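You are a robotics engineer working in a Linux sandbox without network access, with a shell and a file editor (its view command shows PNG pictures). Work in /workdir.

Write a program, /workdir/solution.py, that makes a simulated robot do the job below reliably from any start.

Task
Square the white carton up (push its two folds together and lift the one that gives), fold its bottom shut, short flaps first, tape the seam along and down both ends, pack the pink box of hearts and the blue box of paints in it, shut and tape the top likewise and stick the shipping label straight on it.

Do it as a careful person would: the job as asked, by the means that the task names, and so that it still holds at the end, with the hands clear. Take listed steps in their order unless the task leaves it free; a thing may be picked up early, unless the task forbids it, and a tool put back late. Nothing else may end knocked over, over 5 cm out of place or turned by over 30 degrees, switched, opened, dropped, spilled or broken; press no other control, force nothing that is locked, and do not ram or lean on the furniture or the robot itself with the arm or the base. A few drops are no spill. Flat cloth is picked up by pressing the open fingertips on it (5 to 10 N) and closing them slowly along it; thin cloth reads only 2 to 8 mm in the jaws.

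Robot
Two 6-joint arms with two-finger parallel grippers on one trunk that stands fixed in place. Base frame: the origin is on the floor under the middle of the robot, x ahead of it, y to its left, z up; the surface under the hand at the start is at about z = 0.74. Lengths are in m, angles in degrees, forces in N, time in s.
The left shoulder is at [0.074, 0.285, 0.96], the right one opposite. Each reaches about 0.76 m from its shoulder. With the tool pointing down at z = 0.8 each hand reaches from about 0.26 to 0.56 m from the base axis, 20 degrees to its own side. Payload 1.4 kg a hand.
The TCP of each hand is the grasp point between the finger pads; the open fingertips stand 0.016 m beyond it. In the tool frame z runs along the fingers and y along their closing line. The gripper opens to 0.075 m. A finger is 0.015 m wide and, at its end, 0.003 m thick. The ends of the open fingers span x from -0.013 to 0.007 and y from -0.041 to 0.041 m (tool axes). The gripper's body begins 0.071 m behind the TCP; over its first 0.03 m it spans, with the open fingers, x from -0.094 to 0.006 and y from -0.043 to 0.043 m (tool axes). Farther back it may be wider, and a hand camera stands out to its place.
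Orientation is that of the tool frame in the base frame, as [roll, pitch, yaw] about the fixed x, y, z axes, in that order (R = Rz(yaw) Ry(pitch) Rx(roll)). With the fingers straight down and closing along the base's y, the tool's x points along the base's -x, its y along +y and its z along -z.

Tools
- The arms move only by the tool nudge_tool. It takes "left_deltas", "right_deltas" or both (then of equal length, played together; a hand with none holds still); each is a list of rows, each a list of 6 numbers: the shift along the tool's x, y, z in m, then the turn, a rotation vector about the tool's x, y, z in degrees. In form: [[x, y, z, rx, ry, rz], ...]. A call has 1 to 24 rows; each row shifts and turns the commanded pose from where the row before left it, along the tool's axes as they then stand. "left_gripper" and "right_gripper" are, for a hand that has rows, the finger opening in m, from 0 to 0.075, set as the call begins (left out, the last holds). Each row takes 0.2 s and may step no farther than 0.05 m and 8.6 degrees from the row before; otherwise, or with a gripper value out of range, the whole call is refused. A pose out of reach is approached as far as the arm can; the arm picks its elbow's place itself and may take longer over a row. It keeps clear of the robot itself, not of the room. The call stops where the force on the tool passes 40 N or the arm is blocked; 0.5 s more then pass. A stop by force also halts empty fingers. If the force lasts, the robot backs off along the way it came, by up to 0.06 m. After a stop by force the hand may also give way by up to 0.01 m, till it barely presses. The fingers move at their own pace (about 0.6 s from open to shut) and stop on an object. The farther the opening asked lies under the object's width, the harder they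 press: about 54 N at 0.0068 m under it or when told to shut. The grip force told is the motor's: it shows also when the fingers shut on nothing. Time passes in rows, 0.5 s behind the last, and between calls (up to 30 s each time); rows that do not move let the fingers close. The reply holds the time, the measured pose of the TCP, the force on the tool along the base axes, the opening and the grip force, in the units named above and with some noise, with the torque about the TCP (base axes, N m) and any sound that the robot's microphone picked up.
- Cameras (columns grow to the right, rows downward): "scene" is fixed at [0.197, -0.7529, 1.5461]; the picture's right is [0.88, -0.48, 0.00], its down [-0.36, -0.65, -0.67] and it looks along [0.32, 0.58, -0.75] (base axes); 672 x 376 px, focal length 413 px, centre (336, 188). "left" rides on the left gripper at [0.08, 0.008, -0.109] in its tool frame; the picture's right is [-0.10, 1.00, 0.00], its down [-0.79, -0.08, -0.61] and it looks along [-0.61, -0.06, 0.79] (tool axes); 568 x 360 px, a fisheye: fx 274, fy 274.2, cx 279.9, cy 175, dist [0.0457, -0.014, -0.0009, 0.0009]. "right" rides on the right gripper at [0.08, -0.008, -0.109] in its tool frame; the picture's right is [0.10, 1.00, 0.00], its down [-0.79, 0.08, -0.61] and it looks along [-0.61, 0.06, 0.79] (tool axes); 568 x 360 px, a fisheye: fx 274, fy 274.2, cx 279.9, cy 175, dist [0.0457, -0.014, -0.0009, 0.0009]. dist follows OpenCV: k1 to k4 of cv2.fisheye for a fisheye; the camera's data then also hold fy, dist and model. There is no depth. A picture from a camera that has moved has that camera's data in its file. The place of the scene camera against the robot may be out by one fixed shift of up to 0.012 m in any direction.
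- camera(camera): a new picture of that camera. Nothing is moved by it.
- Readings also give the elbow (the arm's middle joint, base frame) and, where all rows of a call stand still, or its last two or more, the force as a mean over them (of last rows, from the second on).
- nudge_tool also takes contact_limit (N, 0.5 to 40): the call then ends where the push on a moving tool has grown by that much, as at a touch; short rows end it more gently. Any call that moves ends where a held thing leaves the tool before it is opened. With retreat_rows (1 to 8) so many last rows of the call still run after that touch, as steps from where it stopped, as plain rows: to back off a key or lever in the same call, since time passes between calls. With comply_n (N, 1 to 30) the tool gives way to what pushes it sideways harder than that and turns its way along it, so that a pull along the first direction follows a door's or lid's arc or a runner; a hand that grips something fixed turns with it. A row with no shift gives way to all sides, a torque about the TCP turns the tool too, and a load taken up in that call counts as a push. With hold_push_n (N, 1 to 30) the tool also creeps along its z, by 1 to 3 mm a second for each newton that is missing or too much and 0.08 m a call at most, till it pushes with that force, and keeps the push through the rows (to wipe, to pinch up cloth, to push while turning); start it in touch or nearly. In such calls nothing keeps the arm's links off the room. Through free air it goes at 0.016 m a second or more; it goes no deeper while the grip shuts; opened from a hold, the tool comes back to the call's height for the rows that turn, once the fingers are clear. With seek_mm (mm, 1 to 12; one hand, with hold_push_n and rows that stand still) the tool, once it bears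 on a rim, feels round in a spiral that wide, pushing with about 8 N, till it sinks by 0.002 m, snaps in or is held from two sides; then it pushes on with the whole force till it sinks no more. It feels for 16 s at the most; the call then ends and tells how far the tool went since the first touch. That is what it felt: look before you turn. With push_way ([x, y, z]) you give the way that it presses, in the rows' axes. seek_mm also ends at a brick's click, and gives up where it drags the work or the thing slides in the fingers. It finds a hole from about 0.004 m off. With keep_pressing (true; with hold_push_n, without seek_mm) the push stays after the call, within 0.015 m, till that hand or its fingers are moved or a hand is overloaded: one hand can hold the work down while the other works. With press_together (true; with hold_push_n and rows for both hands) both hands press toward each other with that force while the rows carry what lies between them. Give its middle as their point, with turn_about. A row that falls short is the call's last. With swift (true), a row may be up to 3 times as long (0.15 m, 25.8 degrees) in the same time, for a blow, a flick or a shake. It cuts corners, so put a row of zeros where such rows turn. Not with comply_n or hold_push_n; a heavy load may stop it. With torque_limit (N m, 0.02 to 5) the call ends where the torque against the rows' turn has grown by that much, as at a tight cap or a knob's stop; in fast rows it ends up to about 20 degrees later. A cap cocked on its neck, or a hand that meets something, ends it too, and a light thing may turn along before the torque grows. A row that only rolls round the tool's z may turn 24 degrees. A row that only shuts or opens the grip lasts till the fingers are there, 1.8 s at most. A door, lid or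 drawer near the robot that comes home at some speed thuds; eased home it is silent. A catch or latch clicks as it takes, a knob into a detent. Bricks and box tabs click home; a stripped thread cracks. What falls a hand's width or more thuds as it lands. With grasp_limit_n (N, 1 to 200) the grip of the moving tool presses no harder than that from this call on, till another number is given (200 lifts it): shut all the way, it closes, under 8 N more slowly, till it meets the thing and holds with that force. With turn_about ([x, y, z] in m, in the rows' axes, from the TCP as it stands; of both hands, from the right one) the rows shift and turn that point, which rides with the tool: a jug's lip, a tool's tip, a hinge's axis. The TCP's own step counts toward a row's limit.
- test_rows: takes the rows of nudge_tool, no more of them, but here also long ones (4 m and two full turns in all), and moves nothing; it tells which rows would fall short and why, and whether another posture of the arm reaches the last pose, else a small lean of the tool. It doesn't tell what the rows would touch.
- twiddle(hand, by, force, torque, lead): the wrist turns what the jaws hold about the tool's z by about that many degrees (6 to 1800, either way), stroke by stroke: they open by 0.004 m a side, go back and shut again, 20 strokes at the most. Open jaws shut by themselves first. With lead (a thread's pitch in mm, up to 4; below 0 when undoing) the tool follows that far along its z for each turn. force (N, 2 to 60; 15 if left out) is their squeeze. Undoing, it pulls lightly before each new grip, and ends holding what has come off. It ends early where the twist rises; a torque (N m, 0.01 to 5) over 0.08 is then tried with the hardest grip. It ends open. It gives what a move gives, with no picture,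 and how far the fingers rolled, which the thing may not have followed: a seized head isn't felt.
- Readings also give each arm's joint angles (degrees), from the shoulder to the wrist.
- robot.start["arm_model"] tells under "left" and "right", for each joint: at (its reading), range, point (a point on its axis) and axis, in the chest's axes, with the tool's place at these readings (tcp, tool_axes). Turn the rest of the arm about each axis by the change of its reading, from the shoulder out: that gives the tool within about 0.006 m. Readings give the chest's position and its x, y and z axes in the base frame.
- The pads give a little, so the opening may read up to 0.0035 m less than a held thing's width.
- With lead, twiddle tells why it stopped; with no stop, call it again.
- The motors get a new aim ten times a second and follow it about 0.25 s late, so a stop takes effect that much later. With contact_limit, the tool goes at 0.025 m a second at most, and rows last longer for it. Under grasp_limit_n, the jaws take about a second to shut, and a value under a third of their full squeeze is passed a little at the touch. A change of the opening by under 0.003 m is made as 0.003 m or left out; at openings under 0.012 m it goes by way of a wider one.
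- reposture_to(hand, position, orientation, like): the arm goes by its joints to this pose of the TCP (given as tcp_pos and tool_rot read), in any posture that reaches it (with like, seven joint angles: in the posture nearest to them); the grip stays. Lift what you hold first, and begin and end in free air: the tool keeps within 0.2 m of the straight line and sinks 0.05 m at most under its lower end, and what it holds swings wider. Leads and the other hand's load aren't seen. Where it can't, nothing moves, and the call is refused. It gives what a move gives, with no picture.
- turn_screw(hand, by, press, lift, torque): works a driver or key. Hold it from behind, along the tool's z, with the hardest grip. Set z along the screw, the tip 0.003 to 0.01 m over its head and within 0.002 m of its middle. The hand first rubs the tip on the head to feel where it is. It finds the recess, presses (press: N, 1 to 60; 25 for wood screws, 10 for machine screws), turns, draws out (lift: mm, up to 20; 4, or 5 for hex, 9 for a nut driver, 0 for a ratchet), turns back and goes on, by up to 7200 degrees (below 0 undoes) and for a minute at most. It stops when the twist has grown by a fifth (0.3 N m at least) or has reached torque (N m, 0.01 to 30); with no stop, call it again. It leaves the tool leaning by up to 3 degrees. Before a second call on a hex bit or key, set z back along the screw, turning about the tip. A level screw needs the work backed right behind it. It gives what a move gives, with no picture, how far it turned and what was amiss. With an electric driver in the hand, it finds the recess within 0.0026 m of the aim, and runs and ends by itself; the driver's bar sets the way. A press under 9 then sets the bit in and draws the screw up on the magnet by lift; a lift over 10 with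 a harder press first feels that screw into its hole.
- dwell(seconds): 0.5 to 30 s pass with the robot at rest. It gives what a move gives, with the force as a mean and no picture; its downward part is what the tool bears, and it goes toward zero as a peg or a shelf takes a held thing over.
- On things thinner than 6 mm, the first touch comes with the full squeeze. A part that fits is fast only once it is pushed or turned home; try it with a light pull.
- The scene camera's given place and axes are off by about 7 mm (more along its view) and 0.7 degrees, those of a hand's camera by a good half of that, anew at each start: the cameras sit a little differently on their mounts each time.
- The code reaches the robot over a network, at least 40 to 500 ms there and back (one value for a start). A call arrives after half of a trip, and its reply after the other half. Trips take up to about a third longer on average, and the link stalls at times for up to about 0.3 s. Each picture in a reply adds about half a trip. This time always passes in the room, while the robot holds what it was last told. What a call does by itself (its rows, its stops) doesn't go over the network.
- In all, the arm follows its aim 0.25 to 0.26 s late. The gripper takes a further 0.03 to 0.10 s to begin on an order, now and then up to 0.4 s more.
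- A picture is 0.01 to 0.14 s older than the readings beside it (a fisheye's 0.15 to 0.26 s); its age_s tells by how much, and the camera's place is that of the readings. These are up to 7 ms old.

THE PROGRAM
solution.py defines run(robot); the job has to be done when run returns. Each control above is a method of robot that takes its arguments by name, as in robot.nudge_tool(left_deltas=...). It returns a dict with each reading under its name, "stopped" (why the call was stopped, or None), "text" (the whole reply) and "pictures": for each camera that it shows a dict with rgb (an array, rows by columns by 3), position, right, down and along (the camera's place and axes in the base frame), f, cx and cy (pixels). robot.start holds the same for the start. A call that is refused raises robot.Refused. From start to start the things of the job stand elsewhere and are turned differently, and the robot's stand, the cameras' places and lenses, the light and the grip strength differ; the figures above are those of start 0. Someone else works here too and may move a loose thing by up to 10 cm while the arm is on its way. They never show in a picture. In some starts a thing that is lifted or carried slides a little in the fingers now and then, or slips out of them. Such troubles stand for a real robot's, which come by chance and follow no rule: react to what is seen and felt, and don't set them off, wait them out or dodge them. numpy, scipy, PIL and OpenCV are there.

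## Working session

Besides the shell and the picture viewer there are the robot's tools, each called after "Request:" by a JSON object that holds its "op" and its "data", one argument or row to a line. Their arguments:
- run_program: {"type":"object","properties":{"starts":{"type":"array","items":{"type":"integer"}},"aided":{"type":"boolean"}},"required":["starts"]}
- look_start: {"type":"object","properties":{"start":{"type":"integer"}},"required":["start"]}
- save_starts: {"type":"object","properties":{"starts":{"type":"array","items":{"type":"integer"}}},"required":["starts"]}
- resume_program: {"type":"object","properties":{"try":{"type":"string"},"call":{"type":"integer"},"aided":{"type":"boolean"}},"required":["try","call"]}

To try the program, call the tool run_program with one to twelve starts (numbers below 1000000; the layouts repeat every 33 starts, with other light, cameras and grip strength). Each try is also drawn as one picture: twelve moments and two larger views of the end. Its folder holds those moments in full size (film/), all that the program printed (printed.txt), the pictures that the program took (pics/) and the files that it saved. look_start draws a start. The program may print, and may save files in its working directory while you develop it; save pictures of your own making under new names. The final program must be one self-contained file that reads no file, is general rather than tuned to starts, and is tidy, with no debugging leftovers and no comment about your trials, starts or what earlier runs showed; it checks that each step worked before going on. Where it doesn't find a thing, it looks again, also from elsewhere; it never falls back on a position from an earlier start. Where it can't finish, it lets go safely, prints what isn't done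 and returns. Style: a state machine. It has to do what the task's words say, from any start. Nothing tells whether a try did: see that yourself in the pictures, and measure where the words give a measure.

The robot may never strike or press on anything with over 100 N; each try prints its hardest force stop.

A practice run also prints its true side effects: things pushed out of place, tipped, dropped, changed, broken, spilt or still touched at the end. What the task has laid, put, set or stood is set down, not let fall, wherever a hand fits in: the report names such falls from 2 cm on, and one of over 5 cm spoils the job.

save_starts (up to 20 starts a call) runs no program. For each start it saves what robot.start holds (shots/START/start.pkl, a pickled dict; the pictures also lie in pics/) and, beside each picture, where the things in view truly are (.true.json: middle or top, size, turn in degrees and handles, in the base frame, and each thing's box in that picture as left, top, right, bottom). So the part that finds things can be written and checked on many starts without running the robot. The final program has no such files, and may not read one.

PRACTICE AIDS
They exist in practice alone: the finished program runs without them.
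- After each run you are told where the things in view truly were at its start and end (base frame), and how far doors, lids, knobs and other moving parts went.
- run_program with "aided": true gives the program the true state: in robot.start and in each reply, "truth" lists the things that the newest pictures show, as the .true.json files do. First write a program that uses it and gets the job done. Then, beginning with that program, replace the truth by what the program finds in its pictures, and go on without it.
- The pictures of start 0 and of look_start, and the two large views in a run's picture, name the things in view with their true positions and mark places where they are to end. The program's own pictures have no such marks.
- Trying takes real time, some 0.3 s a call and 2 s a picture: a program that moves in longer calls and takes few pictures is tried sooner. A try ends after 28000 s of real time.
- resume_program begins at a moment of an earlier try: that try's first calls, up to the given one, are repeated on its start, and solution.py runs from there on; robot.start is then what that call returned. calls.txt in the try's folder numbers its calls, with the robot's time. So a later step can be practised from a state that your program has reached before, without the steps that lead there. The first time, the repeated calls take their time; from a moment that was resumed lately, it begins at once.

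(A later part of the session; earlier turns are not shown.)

```bash
cd /workdir && cat src/z_job.py; cat dev.py
```

```text
# ---------------------------------------------------------------- the job

STEPS = ['carton squared up', 'bottom taped', 'boxes packed', 'top taped', 'label stuck on', 'gun put back']
MOST_TRIES, MOST_VISITS = 5, 24
CLASPABLE = 0.068  # the widest slot between the long flaps that the open jaws can straddle


class Job:
    """The state machine. Each state is a method that does a step, checks it and names the next state."""

    def __init__(self, robot):
        self.rig = Rig(robot)
        self.left, self.right = self.rig.left, self.rig.right
        self.scene = Scene(self.rig)
        self.boxes, self.gun = Boxes(self.scene, 'left'), Gun(self.scene, 'right')
        self.handling, self.folding = Handling(self.scene), Folding(self.scene)
        self.labelling, self.taping = Labelling(self.scene), None
        self.done, self.abandoned = set(), False
        self.strips, self.visits, self.failures = Counter(), Counter(), Counter()

    def survey(self):
        self.scene.survey()
        return 'clear_work_place'

    def clear_work_place(self):
        awkward = [name for name in BOXES if self.boxes.is_in_the_way(name) or not self.boxes.lies_handy(name)]
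        if not awkward:
            return 'place_sheet'
        self.boxes.shift(max(awkward, key=lambda name: self.scene.places[name][1]))
        return 'clear_work_place'

    def place_sheet(self):
        if self.handling.sheet_lies_well():
            return 'open_sheet'
        self.handling.slide_sheet(self.scene.sheet_goal())
        return 'place_sheet'

    def open_sheet(self):
        self.look_at_tube(self.handling.lift_fold())
        return 'square_up'

    def look_at_tube(self, expected):
        return self.scene.measure([expected], (0.008, 0.012, 3, 10, 0.1, 0.1, 0.1, 0.1), [self.right])

    def square_up(self):
        corner = self.scene.carton.state[3]
        if corner < 10:
            self.scene.flatten()
            return 'place_sheet'
        if 76 < corner < 104:
            self.done.add('carton squared up')
            return 'stand_up'
        self.look_at_tube(self.handling.over_bend(self.scene.carton))
        return 'square_up'

    def look_at_carton(self, expected, flap_doubt=4, views=None):
        return self.scene.measure([expected], (0.012, 0.012, 5, 8, *[flap_doubt] * 4), [self.left, self.right], views)

    def look_from_above(self, expected):
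        self.folding.hover(expected)
        return self.look_at_carton(expected)

    def stand_up(self):
        goal = self.handling.turning_place()
        if not self.lies_within(goal, 0.045, 12):
            self.look_at_tube(self.handling.shift(self.scene.carton, goal))
            return 'square_up'
        self.look_from_above(self.handling.stand_up(self.scene.carton))
        return 'close_carton'

    def lies_within(self, goal, distance, angle):
        off = self.scene.carton.state[:3] - goal
        return np.abs(off[:2]).max() < distance and abs(off[2]) < angle

    def close_carton(self):
        """Picks the next step at the upper end, by how its flaps stand."""
        carton = self.scene.carton
        goal = self.handling.closing_place(carton.stance)
        if carton.flaps[2:].min() >= 36:
            self.taping = Taping.planned(self.scene)
            ready = self.lies_within(goal, 0.008, 2.5) or self.taping.leeway() > 1.4 and self.lies_within(goal, 0.03, 8)
            return 'take_gun' if ready else 'place_carton'
        if not self.lies_within(goal, 0.018, 6):
            return 'place_carton'
        if carton.flaps[2:].min() >= 14:
            one_down = carton.flaps[2:].max() > 42 and np.ptp(carton.slot) < CLASPABLE
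            return 'clasp_long_flaps' if one_down else 'press_long_flaps'
        return 'fold_long_flaps' if carton.flaps[:2].min() > 40 else 'fold_short_flaps'

    def place_carton(self):
        carton = self.scene.carton
        self.look_from_above(self.handling.shift(carton, self.handling.closing_place(carton.stance)))
        return 'close_carton'

    def fold_short_flaps(self):
        self.folding.short_flaps(self.scene.carton)
        if self.look_at_carton(self.scene.carton.folded(SHORT_IN), 10).flaps[:2].min() < 40:
            raise Setback('a short flap has not stayed folded')
        return 'close_carton'

    def fold_long_flaps(self):
        expected = self.folding.long_flaps(self.scene.carton)
        if self.look_at_carton(expected, 8).flaps[2:].min() < 14:
            raise Setback('a long flap has not stayed folded')
        return 'close_carton'

    def press_long_flaps(self):
        self.folding.press_long_flaps(self.scene.carton)
        if self.look_at_carton(self.scene.carton.folded(ALL_IN), 10).flaps[2:].max() < 36:
            raise Setback('the long flaps have not stayed down')
        return 'close_carton'

    def clasp_long_flaps(self):
        self.folding.clasp(self.scene.carton)
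        self.folding.unclasp()
        if self.look_at_carton(self.scene.carton.folded(ALL_IN), 6).flaps[2:].min() < 36:
            raise Setback('a long flap has not stayed down')
        return 'close_carton'

    def take_gun(self):
        if not self.gun.lies_handy():
            self.gun.turn_round()
            return 'take_gun'
        self.folding.clasp(self.scene.carton)
        self.gun.take(self.taping.slant)
        return 'tape'

    def fetch_gun(self):
        """Lays the gun flat and handy again after a fall."""
        if self.gun.lies_flat():
            with suppress(OutOfReach):
                self.gun.turn_round()
                return 'recover'
        Retrieval(self.scene).carry_out()
        return 'recover'

    def tape(self):
        self.taping.lay()
        self.gun.put_down()
        return 'check_tape'

    def check_tape(self):
        views = self.scene.views_of_ends([])
        carton = self.look_at_carton(self.scene.carton.folded(SHUT), 2, views)
        end = 'bottom' if carton.stance == 'bottom up' else 'top'
        lengths = tape_lengths(carton, views)
        if (lengths < LEAST_TAPE).any():
            lengths = tape_lengths(carton, self.scene.views_of_ends(views))
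        print(f'Tape at the {end}, on the right wall, the seam and the left wall:', lengths.round(3), 'm')
        self.strips[end] += 1
        if (lengths < LEAST_TAPE).any():
            return 'give_up' if self.strips[end] == MOST_TRIES else 'close_carton'
        self.done.add(f'{end} taped')
        return 'turn_over' if end == 'bottom' else 'peel_label'

    def turn_over(self):
        goal = self.handling.turning_place()
        if not self.lies_within(goal, 0.022, 6):
            self.look_at_carton(self.handling.shift(self.scene.carton, goal))
            return 'turn_over'
        self.look_from_above(self.handling.turn_over(self.scene.carton))
        return 'pack'

    def pack(self):
        if len(self.scene.packed) == len(PACKING_ORDER):
            self.done.add('boxes packed')
            self.look_from_above(self.scene.carton)
            return 'close_carton'
        name = PACKING_ORDER[len(self.scene.packed)]
        if not self.boxes.lies_handy(name):
            self.boxes.shift(name)
            return 'pack'
        self.boxes.pack(name)
        if not self.scene.in_carton(name, self.left):
            raise Setback(f'the {name} is not in the carton')
        return 'pack'

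    def peel_label(self):
        place = self.labelling.better_place()
        if place:
            self.look_at_carton(self.handling.shift(self.scene.carton, vec(*place)), 2)
            return 'peel_label'
        self.labelling.peel()
        if self.labelling.on_feeder():
            self.left.load = None
            raise Setback('the label has stayed on its feeder')
        return 'lay_label'

    def lay_label(self):
        self.labelling.lay()
        return 'smooth_label'

    def smooth_label(self):
        self.labelling.smooth()
        return 'check_label'

    def check_label(self):
        found = self.labelling.on_carton()
        if found is None:
            self.labelling.laid = False
            return 'peel_label' if self.labelling.on_feeder() else 'give_up'
        print('The label is turned by {} degrees and lies {:.3f} m from its goal.'.format(*found))
        if abs(found[0]) > STRAIGHT:
            return 'give_up'
        self.done.add('label stuck on')
        return 'put_gun_back'

    def put_gun_back(self):
        if not self.gun.lies_flat():
            return 'fetch_gun'
        if not self.gun.is_home():
            self.gun.put_back()
            return 'put_gun_back'
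        self.done.add('gun put back')
        return 'finish'

    def finish(self):
        self.rig.draw_back()
        self.rig.travel(rest('left'), rest('right'), jaws=dict.fromkeys(SIDES, OPEN))
        return None

    def give_up(self):
        """Leaves the carton as it is and tidies up; if that is what fails, only lets go."""
        tidying, self.abandoned = self.abandoned or 'label stuck on' in self.done, True
        return 'let_go' if tidying or not self.scene.surveyed else 'recover'

    def let_go(self):
        for action in (self.rig.draw_back, self.boxes.put_down, self.gun.put_down, self.finish):
            with suppress(*TROUBLES):
                action()

    def recover(self):
        """Takes the hands clear, sets down what they hold, and looks how things stand now."""
        self.rig.draw_back()
        if self.right.load:
            self.rig.travel(left=aside('left'))
        for carrier in (self.boxes, self.gun):
            carrier.put_down()
        if not self.scene.surveyed:
            return 'survey'
        self.rig.travel(rest('left'), rest('right'))
        self.scene.take_stock()
        return self.next_step()

    def next_step(self):
        carton, done = self.scene.carton, self.done
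        gun_can_wait = 'top taped' in done and 'label stuck on' not in done and self.failures['fetch_gun'] > 1
        if not (gun_can_wait or self.gun.lies_flat() and (self.gun.is_home() or self.gun.lies_handy())):
            return 'fetch_gun'
        if self.abandoned or 'label stuck on' in done:
            return 'put_gun_back'
        if carton is None:
            return 'clear_work_place'
        if carton.stance == 'lying':
            return 'square_up'
        if carton.stance == 'bottom up' and 'bottom taped' in done:
            return 'turn_over'
        if carton.stance == 'upright' and 'boxes packed' not in done:
            return 'pack'
        if 'top taped' in done:
            return 'lay_label' if self.left.load else 'smooth_label' if self.labelling.laid else 'peel_label'
        return 'check_tape' if carton.flaps[2:].min() > 75 else 'close_carton'

    def enter(self, state):
        return getattr(self, state)()

    def work(self, state='survey'):
        visits, failures = self.visits, self.failures
        while state:
            visits[state] += 1
            if visits[state] > MOST_VISITS or failures[state] >= MOST_TRIES:
                visits.clear()
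                failures.clear()
                state = 'give_up'
            try:
                following = self.enter(state)
                failures[state] = 0
            except TROUBLES as trouble:
                print(f'{state}: {trouble}')
                if isinstance(trouble, Slipped) and trouble.name in GRIPS:
                    self.scene.places[trouble.name] = trouble.point * LEVEL
                failures[state] += 1
                following = 'recover'
            state = following
        missing = [step for step in STEPS if step not in self.done]
        print('Not done: ' + ', '.join(missing) if missing else 'The job is done.')


def run(robot):
    Job(robot).work()
"dev harness: logs, pickles the job at each state, resumes"
import prog,pickle,sys,os,traceback
from prog import *
np.set_printoptions(precision=3,suppress=True,linewidth=200)
S=dict(n=0,truth={},job=None,fresh={},t=0)
def log(*a):
    with open('log.txt','a') as f: print(*a,file=f)
def brief(T):
    o=[]
    for n,t in T.items():
        if 'now' in t and n.startswith('white'):
            w=n.split()
            if len(w)>4 and abs(t['now'])<1.5: continue
            if len(w)==4 and w[2]!='back': continue
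            o.append(w[2][0].upper()+(w[3][0] if len(w)>4 else 'W')+'=%.0f'%t['now'])
    s=' '.join(sorted(o,key=lambda a:(a[1],a[0])))
    if 'white carton' in T: t=T['white carton'];s+=" |%d %d %d"%tuple(round(x*1e3) for x in t['centre'])+f" y{t['yaw']:.0f} t{t['tilt']}"
    if 'label' in S.get('state','') and 'shipping label' in T: t=T['shipping label'];s=s[s.find('|'):]+" L%d %d %d"%tuple(round(x*1e3) for x in t['centre'])+f" y{t['yaw']:.0f} t{t['tilt']} z{t['foot_top_z']}"
    return s
def push(a):
    "force at the aim point, from the joints' deflection"
    rd=inverse(a.side,*a.reading)[0];tau=STIFFNESS*(inverse(a.side,*a.command)[0]-rd-a.friction*a.sense)-a.work_torque(a.q,None)
    Jp=jacobian(a.side,a.q,a.point(a.aim.at))[:3];w=1/np.array([0.4,1.0,1.2,0.15,0.1,0.1])
    return np.linalg.lstsq(Jp.T*w[:,None],tau*w,rcond=None)[0]
def where():
    fr=[f for f in traceback.extract_stack() if f.filename.endswith(('prog.py','solution.py')) and f.name not in('call','send','move','travel','grip','look','work','enter','run','after_stop','<lambda>','<listcomp>')]
    return '/'.join(f.name for f in fr[-2:])+':%d'%fr[-1].lineno if fr else ''
class Robot:
    def __init__(s,r): s.r=r;s.start=r.start;s.Refused=r.Refused;s.see(r.start)
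    def see(s,reply):
        if 'truth' in reply:
            S['fresh']={t['name']:t for t in reply['truth']};S['truth'].update(S['fresh'])
    def __getattr__(s,name):
        def f(**k):
            try: reply=getattr(s.r,name)(**k)
            except s.r.Refused as e: log('REFUSED',e);raise
            S['n']+=1;s.see(reply);S['t']=reply.get('time_s',S['t']);S['hands']=[h for h in SIDES if h+'_deltas' in k]
            if name=='camera': log(f"#{S['n']} pic {k['camera']} {where()}")
            return reply
        return f
_call=Rig.call;_send=Rig.send
def call(rig,control,**k):
    reply=_call(rig,control,**k);S['reply']=reply
    S.setdefault('odd',[]).extend(l[:150] for l in reply['text'].split('\n') if not l.startswith(('left_','right_','time_s','chest','left joints','right joints','stops so')))
    return reply
def dropping(rig,poses,jaws,**k):
    "practice: lets the gun go in the n-th free carrying move"
    a=rig.right
    if S.get('drop') is not None and 'right' in poses and a.load and a.load.name=='gun' and any(f.name in('travel','cut') for f in traceback.extract_stack()) and len(poses['right'])>9:
        S['drop']-=len(poses['right'])-3
        if S['drop']<0:
            n=len(poses['right'])-3+S['drop']+1;S['drop']=None
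            _send(rig,{h:w[:n] for h,w in poses.items()},jaws,**k);_send(rig,{'right':[a.command]*2},{'right':0.04});_send(rig,{'right':[a.command]*3},{'right':0});log('   DROPPED at',a.p)
            return 'stopped in row 1 (right hand): the held thing left the tool'
    return _send(rig,poses,jaws,**k)
def send(rig,poses,jaws,**k):
    r=dropping(rig,poses,jaws,**k);o=[]
    for h in poses:
        a=rig.arms[h];A=a.aim;c=poses[h][-1];d=norm(c[0]-a.reading[0])
        lag=f" L{d*1e3:.0f}/{np.abs(inverse(a.side,*c)[0]-inverse(a.side,*a.reading)[0]).max():.0f}" if d>0.04 else ''
        if norm(a.point(A.at)-A.p)>0.02 and not A.force.any(): lag+=f" q{inverse(a.side,*a.reading)[0].round().astype(int).tolist()} c{inverse(a.side,*c)[0].round().astype(int).tolist()} T{np.round(S['reply'][h+'_contact_force']).astype(int).tolist()}"
        o.append(f"{h[0]} e{((a.point(A.at)-A.p)*1000).round().astype(int).tolist()} {norm(turn_between(A.R,a.R)):.0f}d F{push(a).round().astype(int).tolist()} R{norm(np.array(S['reply'][h+'_contact_force'])):.0f} g{a.gap*1e3:.0f}{lag}".replace(', ',' '))
    for h in poses:
        a=rig.arms[h];k={'gun':'red tape gun','pink box':'pink box of hearts','blue box':'blue box of paints'}.get(a.load and a.load.name)
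        if k in S['fresh']:
            t=S['fresh'][k];f=lambda p:((np.array(p)-a.p)@a.R*1e3).round().astype(int).tolist()
            o.append(('H%s'%f(t['centre'])+('%s'%f(t['handles'][0]) if t.get('handles') else '')).replace(', ',' '))
    odd=S.pop('odd',[])
    A=list(rig.arms.values());cm=[arm_spheres(a.side,inverse(a.side,*(poses[a.name][-1] if a.name in poses else a.command))[0],hand_spheres(a.gap)) for a in A];ms=[arm_spheres(a.side,inverse(a.side,*a.reading)[0],hand_spheres(a.gap)) for a in A]
    G=[sphere_gap(a,b)*1e3 for a,b in((ms[0],ms[1]),(ms[0],cm[1]),(cm[0],ms[1]),(cm[0],cm[1]))]
    if min(G)<35: o.append('G%.0f/%.0f/%.0f/%.0f'%tuple(G))
    log(f"#{S['n']} {S['t']:.0f}s {where()}",' '.join(o),brief(S['fresh']),*(['>>',odd] if odd else []))
    for k,cams in S.get('snap',{}).items():
        if k in where() and 'look' not in where() and not any(f.name=='travel' for f in traceback.extract_stack()):
            for cam in cams: rig.look(cam)
    return r
Rig.call=call;Rig.send=send
_look=Rig.look
def look(rig,camera):
    v=_look(rig,camera);v.n=S['n'];v.truth=dict(S['fresh'])
    c=copy(v);c.rgb=cv2.imencode('.png',v.rgb)[1];c.free=cv2.imencode('.png',v.free)[1]
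    with open('views.pkl','ab') as f: pickle.dump(c,f)
    return v
Rig.look=look
def views(run):
    out=[]
    with open(f'/workdir/runs/{run}/views.pkl','rb') as f:
        while True:
            try: v=pickle.load(f)
            except EOFError: return out
            v.rgb=cv2.imdecode(v.rgb,-1);v.free=cv2.imdecode(v.free,-1);out.append(v)
def save(job,state):
    r=job.rig.robot;job.rig.robot=None
    pickle.dump((job,state,S['truth']),open(f"job_{S['n']}.pkl",'wb'));job.rig.robot=r
def load(run,n=None):
    import glob
    if n is None: n=max(int(f.split('_')[-1][:-4]) for f in glob.glob(f'/workdir/runs/{run}/job_*.pkl'))
    return pickle.load(open(f'/workdir/runs/{run}/job_{n}.pkl','rb'))
class Halt(BaseException): pass
def halt(): raise Halt
def go(robot,resume=None,stop=None,state=None,then=None,cls=None,most=9,snap={},drop=None):
    S['snap']=snap;S['drop']=drop and int(np.random.default_rng(int(abs(robot.start['right_tcp_pos'][1]*1e4+robot.start['left_tcp_pos'][0]*1e4))).integers(*drop))
    cls=cls or Job;r=Robot(robot)
    if resume:
        job,st,T=load(*resume);job.__class__=cls;job.rig.robot=r;S['n']=resume[1];S['truth']={**T,**S['truth']};state=state or st
    else: job=cls(r)
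    pass
    S['job']=job;_enter=cls.enter
    def enter(self,st):
        S['state']=st;save(self,st);msg=f"== #{S['n']} {S['t']:.0f}s {st}";log(msg)
        if st==stop: raise Halt
        try: return _enter(self,st)
        except TROUBLES as e: log('!! SETBACK',type(e).__name__,e,[(f.name,f.lineno) for f in traceback.extract_tb(e.__traceback__)[2:]]);S['bad']=S.get('bad',0)+1;(S['bad']>most) and (save(self,None),halt());raise
    cls.enter=enter
    try: job.work(state or 'survey');save(job,None)
    except Halt: pass
    except Exception: log(traceback.format_exc());print(traceback.format_exc()[-120:]);save(job,None);return
    if then: then(job);save(job,None)
_fit=prog.fit
def fit(shape,guess,spread,views,colour,*a,**k):
    f=_fit(shape,guess,spread,views,colour,*a,**k)
    if S['job']: log(f"   fit {colour} {''.join(v.camera[0] for v in views)[:6]} s{f.support:.2f}",(f.state*np.r_[1e3,1e3,np.ones(len(f.state)-2)]).round(0).astype(int).tolist(),'+-',(f.doubt*np.r_[1e3,1e3,np.ones(len(f.state)-2)]).round(1).tolist()[:4])
    return f
prog.fit=fit

_planned=Taping.planned.__func__
def planned(cls,scene):
    t=_planned(cls,scene);log(f"   leeway {t.leeway():.2f} slant {t.slant:.0f} pitch {t.pitch:.0f} hold",(t.hold.p-scene.carton.rim).round(3),t.hold.R[:,2].round(2));return t
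Taping.planned=classmethod(planned)
def upgrade(job):
    job.rig.__dict__.setdefault('gains',{});job.visits=Counter();job.failures=Counter()
    if isinstance(job.scene.__dict__.setdefault('fallen_gun',None),tuple): job.scene.fallen_gun=None;job.scene.forget('gun')
    for a in job.rig.arms.values(): a.__dict__.setdefault('squeeze',0)
    for c in (job.boxes,job.gun): c.arm.__dict__.setdefault('way_back',getattr(c,'taken',None))
_load=load
def load(*a):
    r=_load(*a);upgrade(r[0]);return r
```

```bash
cd /workdir && ./rs "" "" "most=3" && cat solution.py
```

```text
import sys; sys.path.insert(0,'/workdir')
from dev import *
def run(robot): go(robot,most=3)
```

Request:
{"op": "run_program", "data": {
  "starts": [88,87,86,84,91,92,93,94,95,96,97,98],
  "aided": true
}}

```text
start 88: the program ran to its end; ended at 692 s after 364 calls; force stops 1, the hardest at 40 N; side effects: ro carton back bottom is still touched; ro carton front bottom is still touched; ro gun is still touched; ro gun does not stay where it was left; picture: runs/111_start88/film.png
truly, at the start (base frame, m): white carton middle [0.319, -0.073, 0.742], turned -73.0 degrees; pink box of hearts middle [0.316, 0.127, 0.76], turned 25.0 degrees; white carton inside top [0.276, -0.086, 0.813], turned -73.0 degrees; blue box of paints middle [0.473, 0.169, 0.757], turned -120.0 degrees; shipping label middle [0.603, 0.083, 0.815], turned -78.0 degrees; white carton back wall middle [0.36, -0.207, 0.751], turned to 178.0 degrees (shut 90.0, open 0.0); white carton back bottom flap middle [0.278, -0.232, 0.751], turned to 0.0 degrees (shut 90.0, open 0.0); white carton front bottom flap middle [0.236, -0.098, 0.742], turned to 0.0 degrees (shut 90.0, open 0.0); white carton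 left wall middle [0.31, -0.044, 0.748], turned to 2.0 degrees (shut 90.0, open 0.0); white carton left bottom flap middle [0.231, -0.069, 0.748], turned to 0.0 degrees (shut 90.0, open 0.0); white carton right wall middle [0.369, -0.236, 0.744], turned to 2.0 degrees (shut 90.0, open 0.0); white carton right bottom flap middle [0.29, -0.26, 0.744], turned to -0.0 degrees (shut 90.0, open 0.0); white carton back top flap middle [0.443, -0.181, 0.751], turned to 0.0 degrees (shut 90.0, open 0.0); white carton front top flap middle [0.401, -0.048, 0.742], turned to 0.0 degrees (shut 90.0, open 0.0); white carton left top flap middle [0.389, -0.02, 0.748], turned to 0.0 degrees (shut 90.0, open 0.0); label feeder middle [0.635, 0.089, 0.777], turned -78.0 degrees
truly, at the end (base frame, m): white carton middle [0.378, -0.06, 0.861], turned -88.0 degrees; pink box of hearts middle [0.237, 0.188, 0.76], turned 1.0 degrees; white carton inside top [0.449, -0.058, 0.906], turned -88.0 degrees; blue box of paints middle [0.277, 0.349, 0.757], turned -143.0 degrees; shipping label middle [0.603, 0.083, 0.815], turned -78.0 degrees; white carton back bottom flap middle [0.49, -0.06, 0.929], turned to 62.3 degrees (shut 90.0, open 0.0); white carton left bottom flap middle [0.446, 0.006, 0.909], turned to 89.1 degrees (shut 90.0, open 0.0); white carton front bottom flap middle [0.412, -0.059, 0.921], turned to 76.1 degrees (shut 90.0, open 0.0); red tape gun middle [0.447, -0.31, 0.976], turned 106.0 degrees; white carton back wall middle [0.521, -0.059, 0.861], turned to 91.5 degrees (shut 90.0, open 0.0); white carton left wall middle [0.446, 0.042, 0.861], turned to 88.5 degrees (shut 90.0, open 0.0); white carton right wall middle [0.453, -0.161, 0.861], turned to 88.5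 degrees (shut 90.0, open 0.0); white carton back top flap middle [0.521, -0.059, 0.775], turned to 1.1 degrees (shut 90.0, open 0.0); white carton left top flap middle [0.446, 0.042, 0.779], turned to 0.0 degrees (shut 90.0, open 0.0); white carton front top flap middle [0.378, -0.06, 0.775], turned to 0.7 degrees (shut 90.0, open 0.0); white carton right top flap middle [0.453, -0.161, 0.779], turned to 0.1 degrees (shut 90.0, open 0.0)
truly, parts that move: white carton back wall turns from 90 (shut) to 0 (open) degrees: 178 at the start, 45 to 178 on the way, 91.5 at the end; white carton back bottom flap turns from 90 (shut) to 0 (open) degrees: 0 at the start, -1.5 to 90.3 on the way, 62.3 at the end; white carton front bottom flap turns from 90 (shut) to 0 (open) degrees: 0 at the start, -3 to 90.3 on the way, 76.1 at the end; white carton left wall turns from 90 (shut) to 0 (open) degrees: 2 at the start, 2 to 135 on the way, 88.5 at the end; white carton left bottom flap turns from 90 (shut) to 0 (open) degrees: 0 at the start, 0 to 128.9 on the way, 89.1 at the end; white carton right wall turns from 90 (shut) to 0 (open) degrees: 2 at the start, 2 to 135 on the way, 88.5 at the end; white carton right bottom flap turns from 90 (shut) to 0 (open) degrees: -0 at the start, -0 to 123 on the way, 88.5 at the end; white carton back top flap turns from 90 (shut) to 0 (open) degrees: 0 at the start, -1.3 to 2.3 on the way, 1.1 at the end
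clear_work_place: stopped in row 3 (left hand): the force on the tool passed its limit at 40 N (the readings are from after the stop); the commanded pose is now the measured one
tape: stopped in row 12 (right hand): the arm was blocked; the commanded pose is now the measured one
recover: stopped in row 4 (right hand): the arm was blocked; the commanded pose is now the measured one

start 87: the program ran to its end; ended at 1132 s after 604 calls; force stops 0; side effects: none; picture: runs/111_start87/film.png
truly, at the start (base frame, m): pink box of hearts middle [0.444, 0.098, 0.76], turned -116.0 degrees; white carton inside top [0.566, -0.089, 0.813], turned 178.0 degrees; blue box of paints middle [0.437, 0.304, 0.757], turned 85.0 degrees; shipping label middle [0.683, 0.155, 0.815], turned -104.0 degrees; white carton right top flap middle [0.391, -0.21, 0.744], turned to -0.0 degrees (shut 90.0, open 0.0); white carton right wall middle [0.394, -0.128, 0.744], turned to 2.0 degrees (shut 90.0, open 0.0); white carton back top flap middle [0.421, -0.215, 0.751], turned to 0.0 degrees (shut 90.0, open 0.0); white carton back wall middle [0.424, -0.129, 0.751], turned to 178.0 degrees (shut 90.0, open 0.0); white carton right bottom flap middle [0.397, -0.045, 0.744], turned to -0.0 degrees (shut 90.0, open 0.0); white carton back bottom flap middle [0.427, -0.043, 0.751], turned to 0.0 degrees (shut 90.0, open 0.0); white carton front top flap middle [0.561, -0.22, 0.742], turned to 0.0 degrees (shut 90.0, open 0.0); white carton left top flap middle [0.591, -0.217, 0.748], turned to 0.0 degrees (shut 90.0, open 0.0); white carton left wall middle [0.594, -0.135, 0.748], turned to 2.0 degrees (shut 90.0, open 0.0); white carton front bottom flap middle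 [0.567, -0.047, 0.742], turned to 0.0 degrees (shut 90.0, open 0.0); white carton left bottom flap middle [0.597, -0.052, 0.748], turned to 0.0 degrees (shut 90.0, open 0.0); red tape gun middle [0.51, -0.485, 0.769], turned 6.0 degrees
truly, at the end (base frame, m): shipping label middle [0.419, -0.074, 0.845], turned 180.0 degrees; white carton right top flap middle [0.448, -0.143, 0.839], turned to 90.0 degrees (shut 90.0, open 0.0); white carton right wall middle [0.449, -0.178, 0.792], turned to 88.3 degrees (shut 90.0, open 0.0); white carton back top flap middle [0.413, -0.079, 0.843], turned to 90.3 degrees (shut 90.0, open 0.0); red tape gun middle [0.512, -0.484, 0.769], turned 5.0 degrees; white carton back wall middle [0.377, -0.079, 0.792], turned to 91.7 degrees (shut 90.0, open 0.0); white carton front top flap middle [0.485, -0.074, 0.843], turned to 90.2 degrees (shut 90.0, open 0.0)
truly, parts that move: white carton right top flap turns from 90 (shut) to 0 (open) degrees: -0 at the start, -0.1 to 102.9 on the way, 90 at the end; white carton right wall turns from 90 (shut) to 0 (open) degrees: 2 at the start, 2 to 135 on the way, 88.3 at the end; white carton back top flap turns from 90 (shut) to 0 (open) degrees: 0 at the start, -0.4 to 90.3 on the way, 90.3 at the end; white carton back wall turns from 90 (shut) to 0 (open) degrees: 178 at the start, 45 to 178 on the way, 91.7 at the end; white carton right bottom flap turns from 90 (shut) to 0 (open) degrees: -0 at the start, -0 to 125.3 on the way, 89.7 at the end; white carton back bottom flap turns from 90 (shut) to 0 (open) degrees: 0 at the start, -0.4 to 90.3 on the way, 90 at the end; white carton front top flap turns from 90 (shut) to 0 (open) degrees: 0 at the start, -1.2 to 90.3 on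 the way, 90.2 at the end; white carton left top flap turns from 90 (shut) to 0 (open) degrees: 0 at the start, 0 to 102.8 on the way, 90 at the end
Tape at the bottom, on the right wall, the seam and the left wall: [0.061 0.199 0.058] m
Tape at the top, on the right wall, the seam and the left wall: [0.08  0.199 0.08 ] m
The label is turned by -2 degrees and lies 0.001 m from its goal.
The job is done.

start 86: the program ran to its end; ended at 1438 s after 724 calls; force stops 0; side effects: none; picture: runs/111_start86/film.png
truly, at the start (base frame, m): pink box of hearts middle [0.469, 0.082, 0.76], turned 75.0 degrees; white carton inside top [0.47, -0.11, 0.813], turned -90.0 degrees; blue box of paints middle [0.464, 0.224, 0.757], turned -33.0 degrees; shipping label middle [0.714, 0.042, 0.815], turned -97.0 degrees; white carton front bottom flap middle [0.429, -0.11, 0.742], turned to 0.0 degrees (shut 90.0, open 0.0); white carton left bottom flap middle [0.432, -0.08, 0.748], turned to 0.0 degrees (shut 90.0, open 0.0); white carton back bottom flap middle [0.429, -0.25, 0.751], turned to 0.0 degrees (shut 90.0, open 0.0); white carton right bottom flap middle [0.433, -0.28, 0.744], turned to -0.0 degrees (shut 90.0, open 0.0); white carton left wall middle [0.515, -0.08, 0.748], turned to 2.0 degrees (shut 90.0, open 0.0); white carton back wall middle [0.515, -0.25, 0.751], turned to 178.0 degrees (shut 90.0, open 0.0); white carton right wall middle [0.515, -0.28, 0.744], turned to 2.0 degrees (shut 90.0, open 0.0); white carton left top flap middle [0.597, -0.08, 0.748], turned to 0.0 degrees (shut 90.0, open 0.0); white carton front top flap middle [0.601, -0.11, 0.742], turned to 0.0 degrees (shut 90.0, open 0.0); white carton back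 top flap middle [0.601, -0.25, 0.751], turned to 0.0 degrees (shut 90.0, open 0.0); white carton right top flap middle [0.597, -0.28, 0.744], turned to -0.0 degrees (shut 90.0, open 0.0)
truly, at the end (base frame, m): shipping label middle [0.426, -0.078, 0.845], turned -178.0 degrees; white carton right top flap middle [0.458, -0.142, 0.839], turned to 89.7 degrees (shut 90.0, open 0.0); white carton right wall middle [0.459, -0.178, 0.792], turned to 89.8 degrees (shut 90.0, open 0.0); white carton back top flap middle [0.419, -0.078, 0.843], turned to 90.0 degrees (shut 90.0, open 0.0); white carton back wall middle [0.383, -0.079, 0.792], turned to 90.2 degrees (shut 90.0, open 0.0); white carton front top flap middle [0.491, -0.075, 0.843], turned to 89.9 degrees (shut 90.0, open 0.0); red tape gun middle [0.625, -0.466, 0.769], turned 8.0 degrees
truly, parts that move: white carton front bottom flap turns from 90 (shut) to 0 (open) degrees: 0 at the start, -5.9 to 90.3 on the way, 90 at the end; white carton left bottom flap turns from 90 (shut) to 0 (open) degrees: 0 at the start, 0 to 112.1 on the way, 89.7 at the end; white carton back bottom flap turns from 90 (shut) to 0 (open) degrees: 0 at the start, -1.5 to 90.3 on the way, 90 at the end; white carton right bottom flap turns from 90 (shut) to 0 (open) degrees: -0 at the start, -0 to 123.3 on the way, 89.7 at the end; white carton left wall turns from 90 (shut) to 0 (open) degrees: 2 at the start, 2 to 135 on the way, 89.8 at the end; white carton back wall turns from 90 (shut) to 0 (open) degrees: 178 at the start, 45 to 178 on the way, 90.2 at the end; white carton right wall turns from 90 (shut) to 0 (open) degrees: 2 at the start, 2 to 135 on the way, 89.8 at the end; white carton left top flap turns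 from 90 (shut) to 0 (open) degrees: 0 at the start, -1.7 to 102.8 on the way, 89.7 at the end
take_gun: the gun slipped out of the hand
Tape at the bottom, on the right wall, the seam and the left wall: [0.061 0.199 0.059] m
Tape at the top, on the right wall, the seam and the left wall: [0.   0.   0.08] m
Tape at the top, on the right wall, the seam and the left wall: [0.08  0.199 0.08 ] m
The label is turned by -1 degrees and lies 0.001 m from its goal.
The job is done.

start 84: the program ran to its end; ended at 1198 s after 619 calls; force stops 0; side effects: none; picture: runs/111_start84/film.png
truly, at the start (base frame, m): white carton middle [0.378, -0.111, 0.742], turned -94.0 degrees; pink box of hearts middle [0.339, 0.121, 0.76], turned 117.0 degrees; white carton inside top [0.334, -0.108, 0.813], turned -94.0 degrees; blue box of paints middle [0.488, 0.243, 0.757], turned -82.0 degrees; shipping label middle [0.629, 0.124, 0.815], turned -79.0 degrees; white carton back wall middle [0.37, -0.25, 0.751], turned to 178.0 degrees (shut 90.0, open 0.0); white carton back bottom flap middle [0.283, -0.245, 0.751], turned to 0.0 degrees (shut 90.0, open 0.0); white carton right wall middle [0.368, -0.281, 0.744], turned to 2.0 degrees (shut 90.0, open 0.0); white carton left wall middle [0.38, -0.081, 0.748], turned to 2.0 degrees (shut 90.0, open 0.0); white carton front bottom flap middle [0.292, -0.105, 0.742], turned to 0.0 degrees (shut 90.0, open 0.0); white carton right bottom flap middle [0.285, -0.275, 0.744], turned to -0.0 degrees (shut 90.0, open 0.0); white carton left bottom flap middle [0.298, -0.076, 0.748], turned to 0.0 degrees (shut 90.0, open 0.0); white carton back top flap middle [0.456, -0.256, 0.751], turned to 0.0 degrees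 (shut 90.0, open 0.0); white carton front top flap middle [0.465, -0.116, 0.742], turned to 0.0 degrees (shut 90.0, open 0.0); white carton right top flap middle [0.45, -0.286, 0.744], turned to -0.0 degrees (shut 90.0, open 0.0); white carton left top flap middle [0.463, -0.086, 0.748], turned to 0.0 degrees (shut 90.0, open 0.0)
truly, at the end (base frame, m): white carton middle [0.507, -0.068, 0.792], turned -84.0 degrees; shipping label middle [0.402, -0.081, 0.845], turned -173.0 degrees; white carton right top flap middle [0.442, -0.141, 0.839], turned to 89.7 degrees (shut 90.0, open 0.0); white carton right wall middle [0.446, -0.177, 0.792], turned to 89.8 degrees (shut 90.0, open 0.0); red tape gun middle [0.456, -0.464, 0.769], turned 21.0 degrees; white carton back top flap middle [0.4, -0.079, 0.843], turned to 90.0 degrees (shut 90.0, open 0.0); white carton back wall middle [0.364, -0.083, 0.792], turned to 90.2 degrees (shut 90.0, open 0.0); white carton front top flap middle [0.472, -0.071, 0.843], turned to 90.0 degrees (shut 90.0, open 0.0); white carton left top flap middle [0.429, -0.009, 0.839], turned to 89.7 degrees (shut 90.0, open 0.0); white carton left wall middle [0.425, 0.026, 0.792], turned to 89.8 degrees (shut 90.0, open 0.0); label feeder middle [0.662, 0.13, 0.777], turned -79.0 degrees; carton leaflet middle [0.773, -0.241, 0.873], turned -100.0 degrees
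truly, parts that move: white carton back wall turns from 90 (shut) to 0 (open) degrees: 178 at the start, 45 to 178 on the way, 90.2 at the end; white carton back bottom flap turns from 90 (shut) to 0 (open) degrees: 0 at the start, -2.3 to 90.3 on the way, 90 at the end; white carton right wall turns from 90 (shut) to 0 (open) degrees: 2 at the start, 2 to 135 on the way, 89.8 at the end; white carton left wall turns from 90 (shut) to 0 (open) degrees: 2 at the start, 2 to 135 on the way, 89.8 at the end; white carton front bottom flap turns from 90 (shut) to 0 (open) degrees: 0 at the start, -3.3 to 90.3 on the way, 90.1 at the end; white carton right bottom flap turns from 90 (shut) to 0 (open) degrees: -0 at the start, -0 to 125.1 on the way, 89.7 at the end; white carton left bottom flap turns from 90 (shut) to 0 (open) degrees: 0 at the start, 0 to 112 on the way, 89.7 at the end; white carton back top flap turns from 90 (shut) to 0 (open) degrees: 0 at the start, 0 to 90.3 on the way, 90 at the end
Tape at the bottom, on the right wall, the seam and the left wall: [0.059 0.199 0.058] m
Tape at the top, on the right wall, the seam and the left wall: [0.08  0.199 0.08 ] m
The label is turned by 0 degrees and lies 0.007 m from its goal.
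The job is done.

start 91: the program ran to its end; ended at 1320 s after 647 calls; force stops 0; side effects: none; picture: runs/111_start91/film.png
truly, at the start (base frame, m): white carton middle [0.393, -0.21, 0.742], turned -119.0 degrees; pink box of hearts middle [0.334, -0.01, 0.76], turned -48.0 degrees; white carton inside top [0.354, -0.189, 0.813], turned -119.0 degrees; blue box of paints middle [0.386, 0.13, 0.757], turned 165.0 degrees; shipping label middle [0.563, 0.115, 0.815], turned -90.0 degrees; white carton left bottom flap middle [0.335, -0.144, 0.748], turned to 0.0 degrees (shut 90.0, open 0.0); white carton front bottom flap middle [0.318, -0.169, 0.742], turned to 0.0 degrees (shut 90.0, open 0.0); white carton left wall middle [0.408, -0.184, 0.748], turned to 2.0 degrees (shut 90.0, open 0.0); white carton back bottom flap middle [0.25, -0.292, 0.751], turned to 0.0 degrees (shut 90.0, open 0.0); white carton back wall middle [0.326, -0.333, 0.751], turned to 178.0 degrees (shut 90.0, open 0.0); white carton left top flap middle [0.48, -0.224, 0.748], turned to 0.0 degrees (shut 90.0, open 0.0); white carton right bottom flap middle [0.239, -0.32, 0.744], turned to -0.0 degrees (shut 90.0, open 0.0); white carton front top flap middle [0.469, -0.252, 0.742], turned to 0.0 degrees (shut 90.0, open 0.0); white carton right wall middle [0.312, -0.36, 0.744], turned to 2.0 degrees (shut 90.0, open 0.0); white carton back top flap middle [0.402, -0.375, 0.751], turned to 0.0 degrees (shut 90.0, open 0.0); white carton right top flap middle [0.384, -0.399, 0.744], turned to -0.0 degrees (shut 90.0, open 0.0)
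truly, at the end (base frame, m): white carton middle [0.511, -0.087, 0.792], turned -88.0 degrees; shipping label middle [0.412, -0.086, 0.845], turned -178.0 degrees; white carton right top flap middle [0.442, -0.156, 0.839], turned to 89.8 degrees (shut 90.0, open 0.0); white carton right wall middle [0.443, -0.191, 0.792], turned to 89.8 degrees (shut 90.0, open 0.0); white carton back top flap middle [0.403, -0.091, 0.843], turned to 90.2 degrees (shut 90.0, open 0.0); white carton back wall middle [0.368, -0.092, 0.792], turned to 90.2 degrees (shut 90.0, open 0.0); white carton front top flap middle [0.476, -0.088, 0.843], turned to 90.2 degrees (shut 90.0, open 0.0); red tape gun middle [0.43, -0.574, 0.769], turned 7.0 degrees; white carton left top flap middle [0.437, -0.023, 0.839], turned to 89.8 degrees (shut 90.0, open 0.0); white carton left wall middle [0.435, 0.012, 0.792], turned to 89.8 degrees (shut 90.0, open 0.0); label feeder middle [0.596, 0.115, 0.777], turned -90.0 degrees
truly, parts that move: white carton left bottom flap turns from 90 (shut) to 0 (open) degrees: 0 at the start, 0 to 112.2 on the way, 89.7 at the end; white carton front bottom flap turns from 90 (shut) to 0 (open) degrees: 0 at the start, -5.4 to 90.3 on the way, 90 at the end; white carton left wall turns from 90 (shut) to 0 (open) degrees: 2 at the start, 2 to 135.1 on the way, 89.8 at the end; white carton back bottom flap turns from 90 (shut) to 0 (open) degrees: 0 at the start, -1.8 to 90.3 on the way, 90 at the end; white carton back wall turns from 90 (shut) to 0 (open) degrees: 178 at the start, 45 to 178 on the way, 90.2 at the end; white carton left top flap turns from 90 (shut) to 0 (open) degrees: 0 at the start, -1 to 102.8 on the way, 89.8 at the end; white carton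 right bottom flap turns from 90 (shut) to 0 (open) degrees: -0 at the start, -0.6 to 126 on the way, 89.7 at the end; white carton front top flap turns from 90 (shut) to 0 (open) degrees: 0 at the start, -0.6 to 90.3 on the way, 90.2 at the end
Tape at the bottom, on the right wall, the seam and the left wall: [0.059 0.199 0.059] m
Tape at the top, on the right wall, the seam and the left wall: [0.08  0.199 0.08 ] m
The label is turned by 0 degrees and lies 0.003 m from its goal.
The job is done.

start 92: the program ran to its end; ended at 1345 s after 613 calls; force stops 0; side effects: none; picture: runs/111_start92/film.png
truly, at the start (base frame, m): white carton middle [0.533, -0.127, 0.742], turned -116.0 degrees; pink box of hearts middle [0.408, 0.064, 0.76], turned 106.0 degrees; white carton inside top [0.494, -0.108, 0.813], turned -116.0 degrees; blue box of paints middle [0.413, 0.247, 0.757], turned -79.0 degrees; shipping label middle [0.559, 0.266, 0.815], turned -117.0 degrees; white carton back bottom flap middle [0.394, -0.215, 0.751], turned to 0.0 degrees (shut 90.0, open 0.0); white carton right bottom flap middle [0.384, -0.243, 0.744], turned to -0.0 degrees (shut 90.0, open 0.0); white carton front bottom flap middle [0.456, -0.089, 0.742], turned to 0.0 degrees (shut 90.0, open 0.0); white carton left bottom flap middle [0.473, -0.064, 0.748], turned to 0.0 degrees (shut 90.0, open 0.0); white carton back wall middle [0.472, -0.253, 0.751], turned to 178.0 degrees (shut 90.0, open 0.0); white carton right wall middle [0.458, -0.28, 0.744], turned to 2.0 degrees (shut 90.0, open 0.0); white carton left wall middle [0.547, -0.1, 0.748], turned to 2.0 degrees (shut 90.0, open 0.0); white carton back top flap middle [0.549, -0.291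, 0.751], turned to 0.0 degrees (shut 90.0, open 0.0); white carton right top flap middle [0.532, -0.316, 0.744], turned to -0.0 degrees (shut 90.0, open 0.0); white carton front top flap middle [0.611, -0.166, 0.742], turned to 0.0 degrees (shut 90.0, open 0.0); white carton left top flap middle [0.621, -0.137, 0.748], turned to 0.0 degrees (shut 90.0, open 0.0)
truly, at the end (base frame, m): white carton middle [0.525, -0.074, 0.792], turned -87.0 degrees; shipping label middle [0.425, -0.073, 0.845], turned -177.0 degrees; white carton right top flap middle [0.457, -0.145, 0.839], turned to 89.8 degrees (shut 90.0, open 0.0); white carton right wall middle [0.459, -0.18, 0.792], turned to 89.5 degrees (shut 90.0, open 0.0); white carton back top flap middle [0.417, -0.081, 0.843], turned to 90.1 degrees (shut 90.0, open 0.0); label feeder middle [0.589, 0.253, 0.777], turned -118.0 degrees; white carton back wall middle [0.381, -0.083, 0.792], turned to 90.5 degrees (shut 90.0, open 0.0); white carton front top flap middle [0.489, -0.076, 0.843], turned to 90.1 degrees (shut 90.0, open 0.0); red tape gun middle [0.585, -0.483, 0.769], turned -13.0 degrees; white carton left wall middle [0.447, 0.023, 0.792], turned to 89.5 degrees (shut 90.0, open 0.0); white carton left top flap middle [0.449, -0.012, 0.839], turned to 89.8 degrees (shut 90.0, open 0.0); white carton front bottom flap middle [0.489, -0.076, 0.742], turned to 90.0 degrees (shut 90.0, open 0.0)
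truly, parts that move: white carton back bottom flap turns from 90 (shut) to 0 (open) degrees: 0 at the start, -0.3 to 90.3 on the way, 90 at the end; white carton right bottom flap turns from 90 (shut) to 0 (open) degrees: -0 at the start, -0 to 123.7 on the way, 89.7 at the end; white carton front bottom flap turns from 90 (shut) to 0 (open) degrees: 0 at the start, -0.1 to 90.3 on the way, 90 at the end; white carton left bottom flap turns from 90 (shut) to 0 (open) degrees: 0 at the start, 0 to 127 on the way, 89.7 at the end; white carton back wall turns from 90 (shut) to 0 (open) degrees: 178 at the start, 45 to 178 on the way, 90.5 at the end; white carton right wall turns from 90 (shut) to 0 (open) degrees: 2 at the start, 2 to 135 on the way, 89.5 at the end; white carton left wall turns from 90 (shut) to 0 (open) degrees: 2 at the start, 2 to 135 on the way, 89.5 at the end; white carton back top flap turns from 90 (shut) to 0 (open) degrees: 0 at the start, -0.3 to 90.3 on the way, 90.1 at the end
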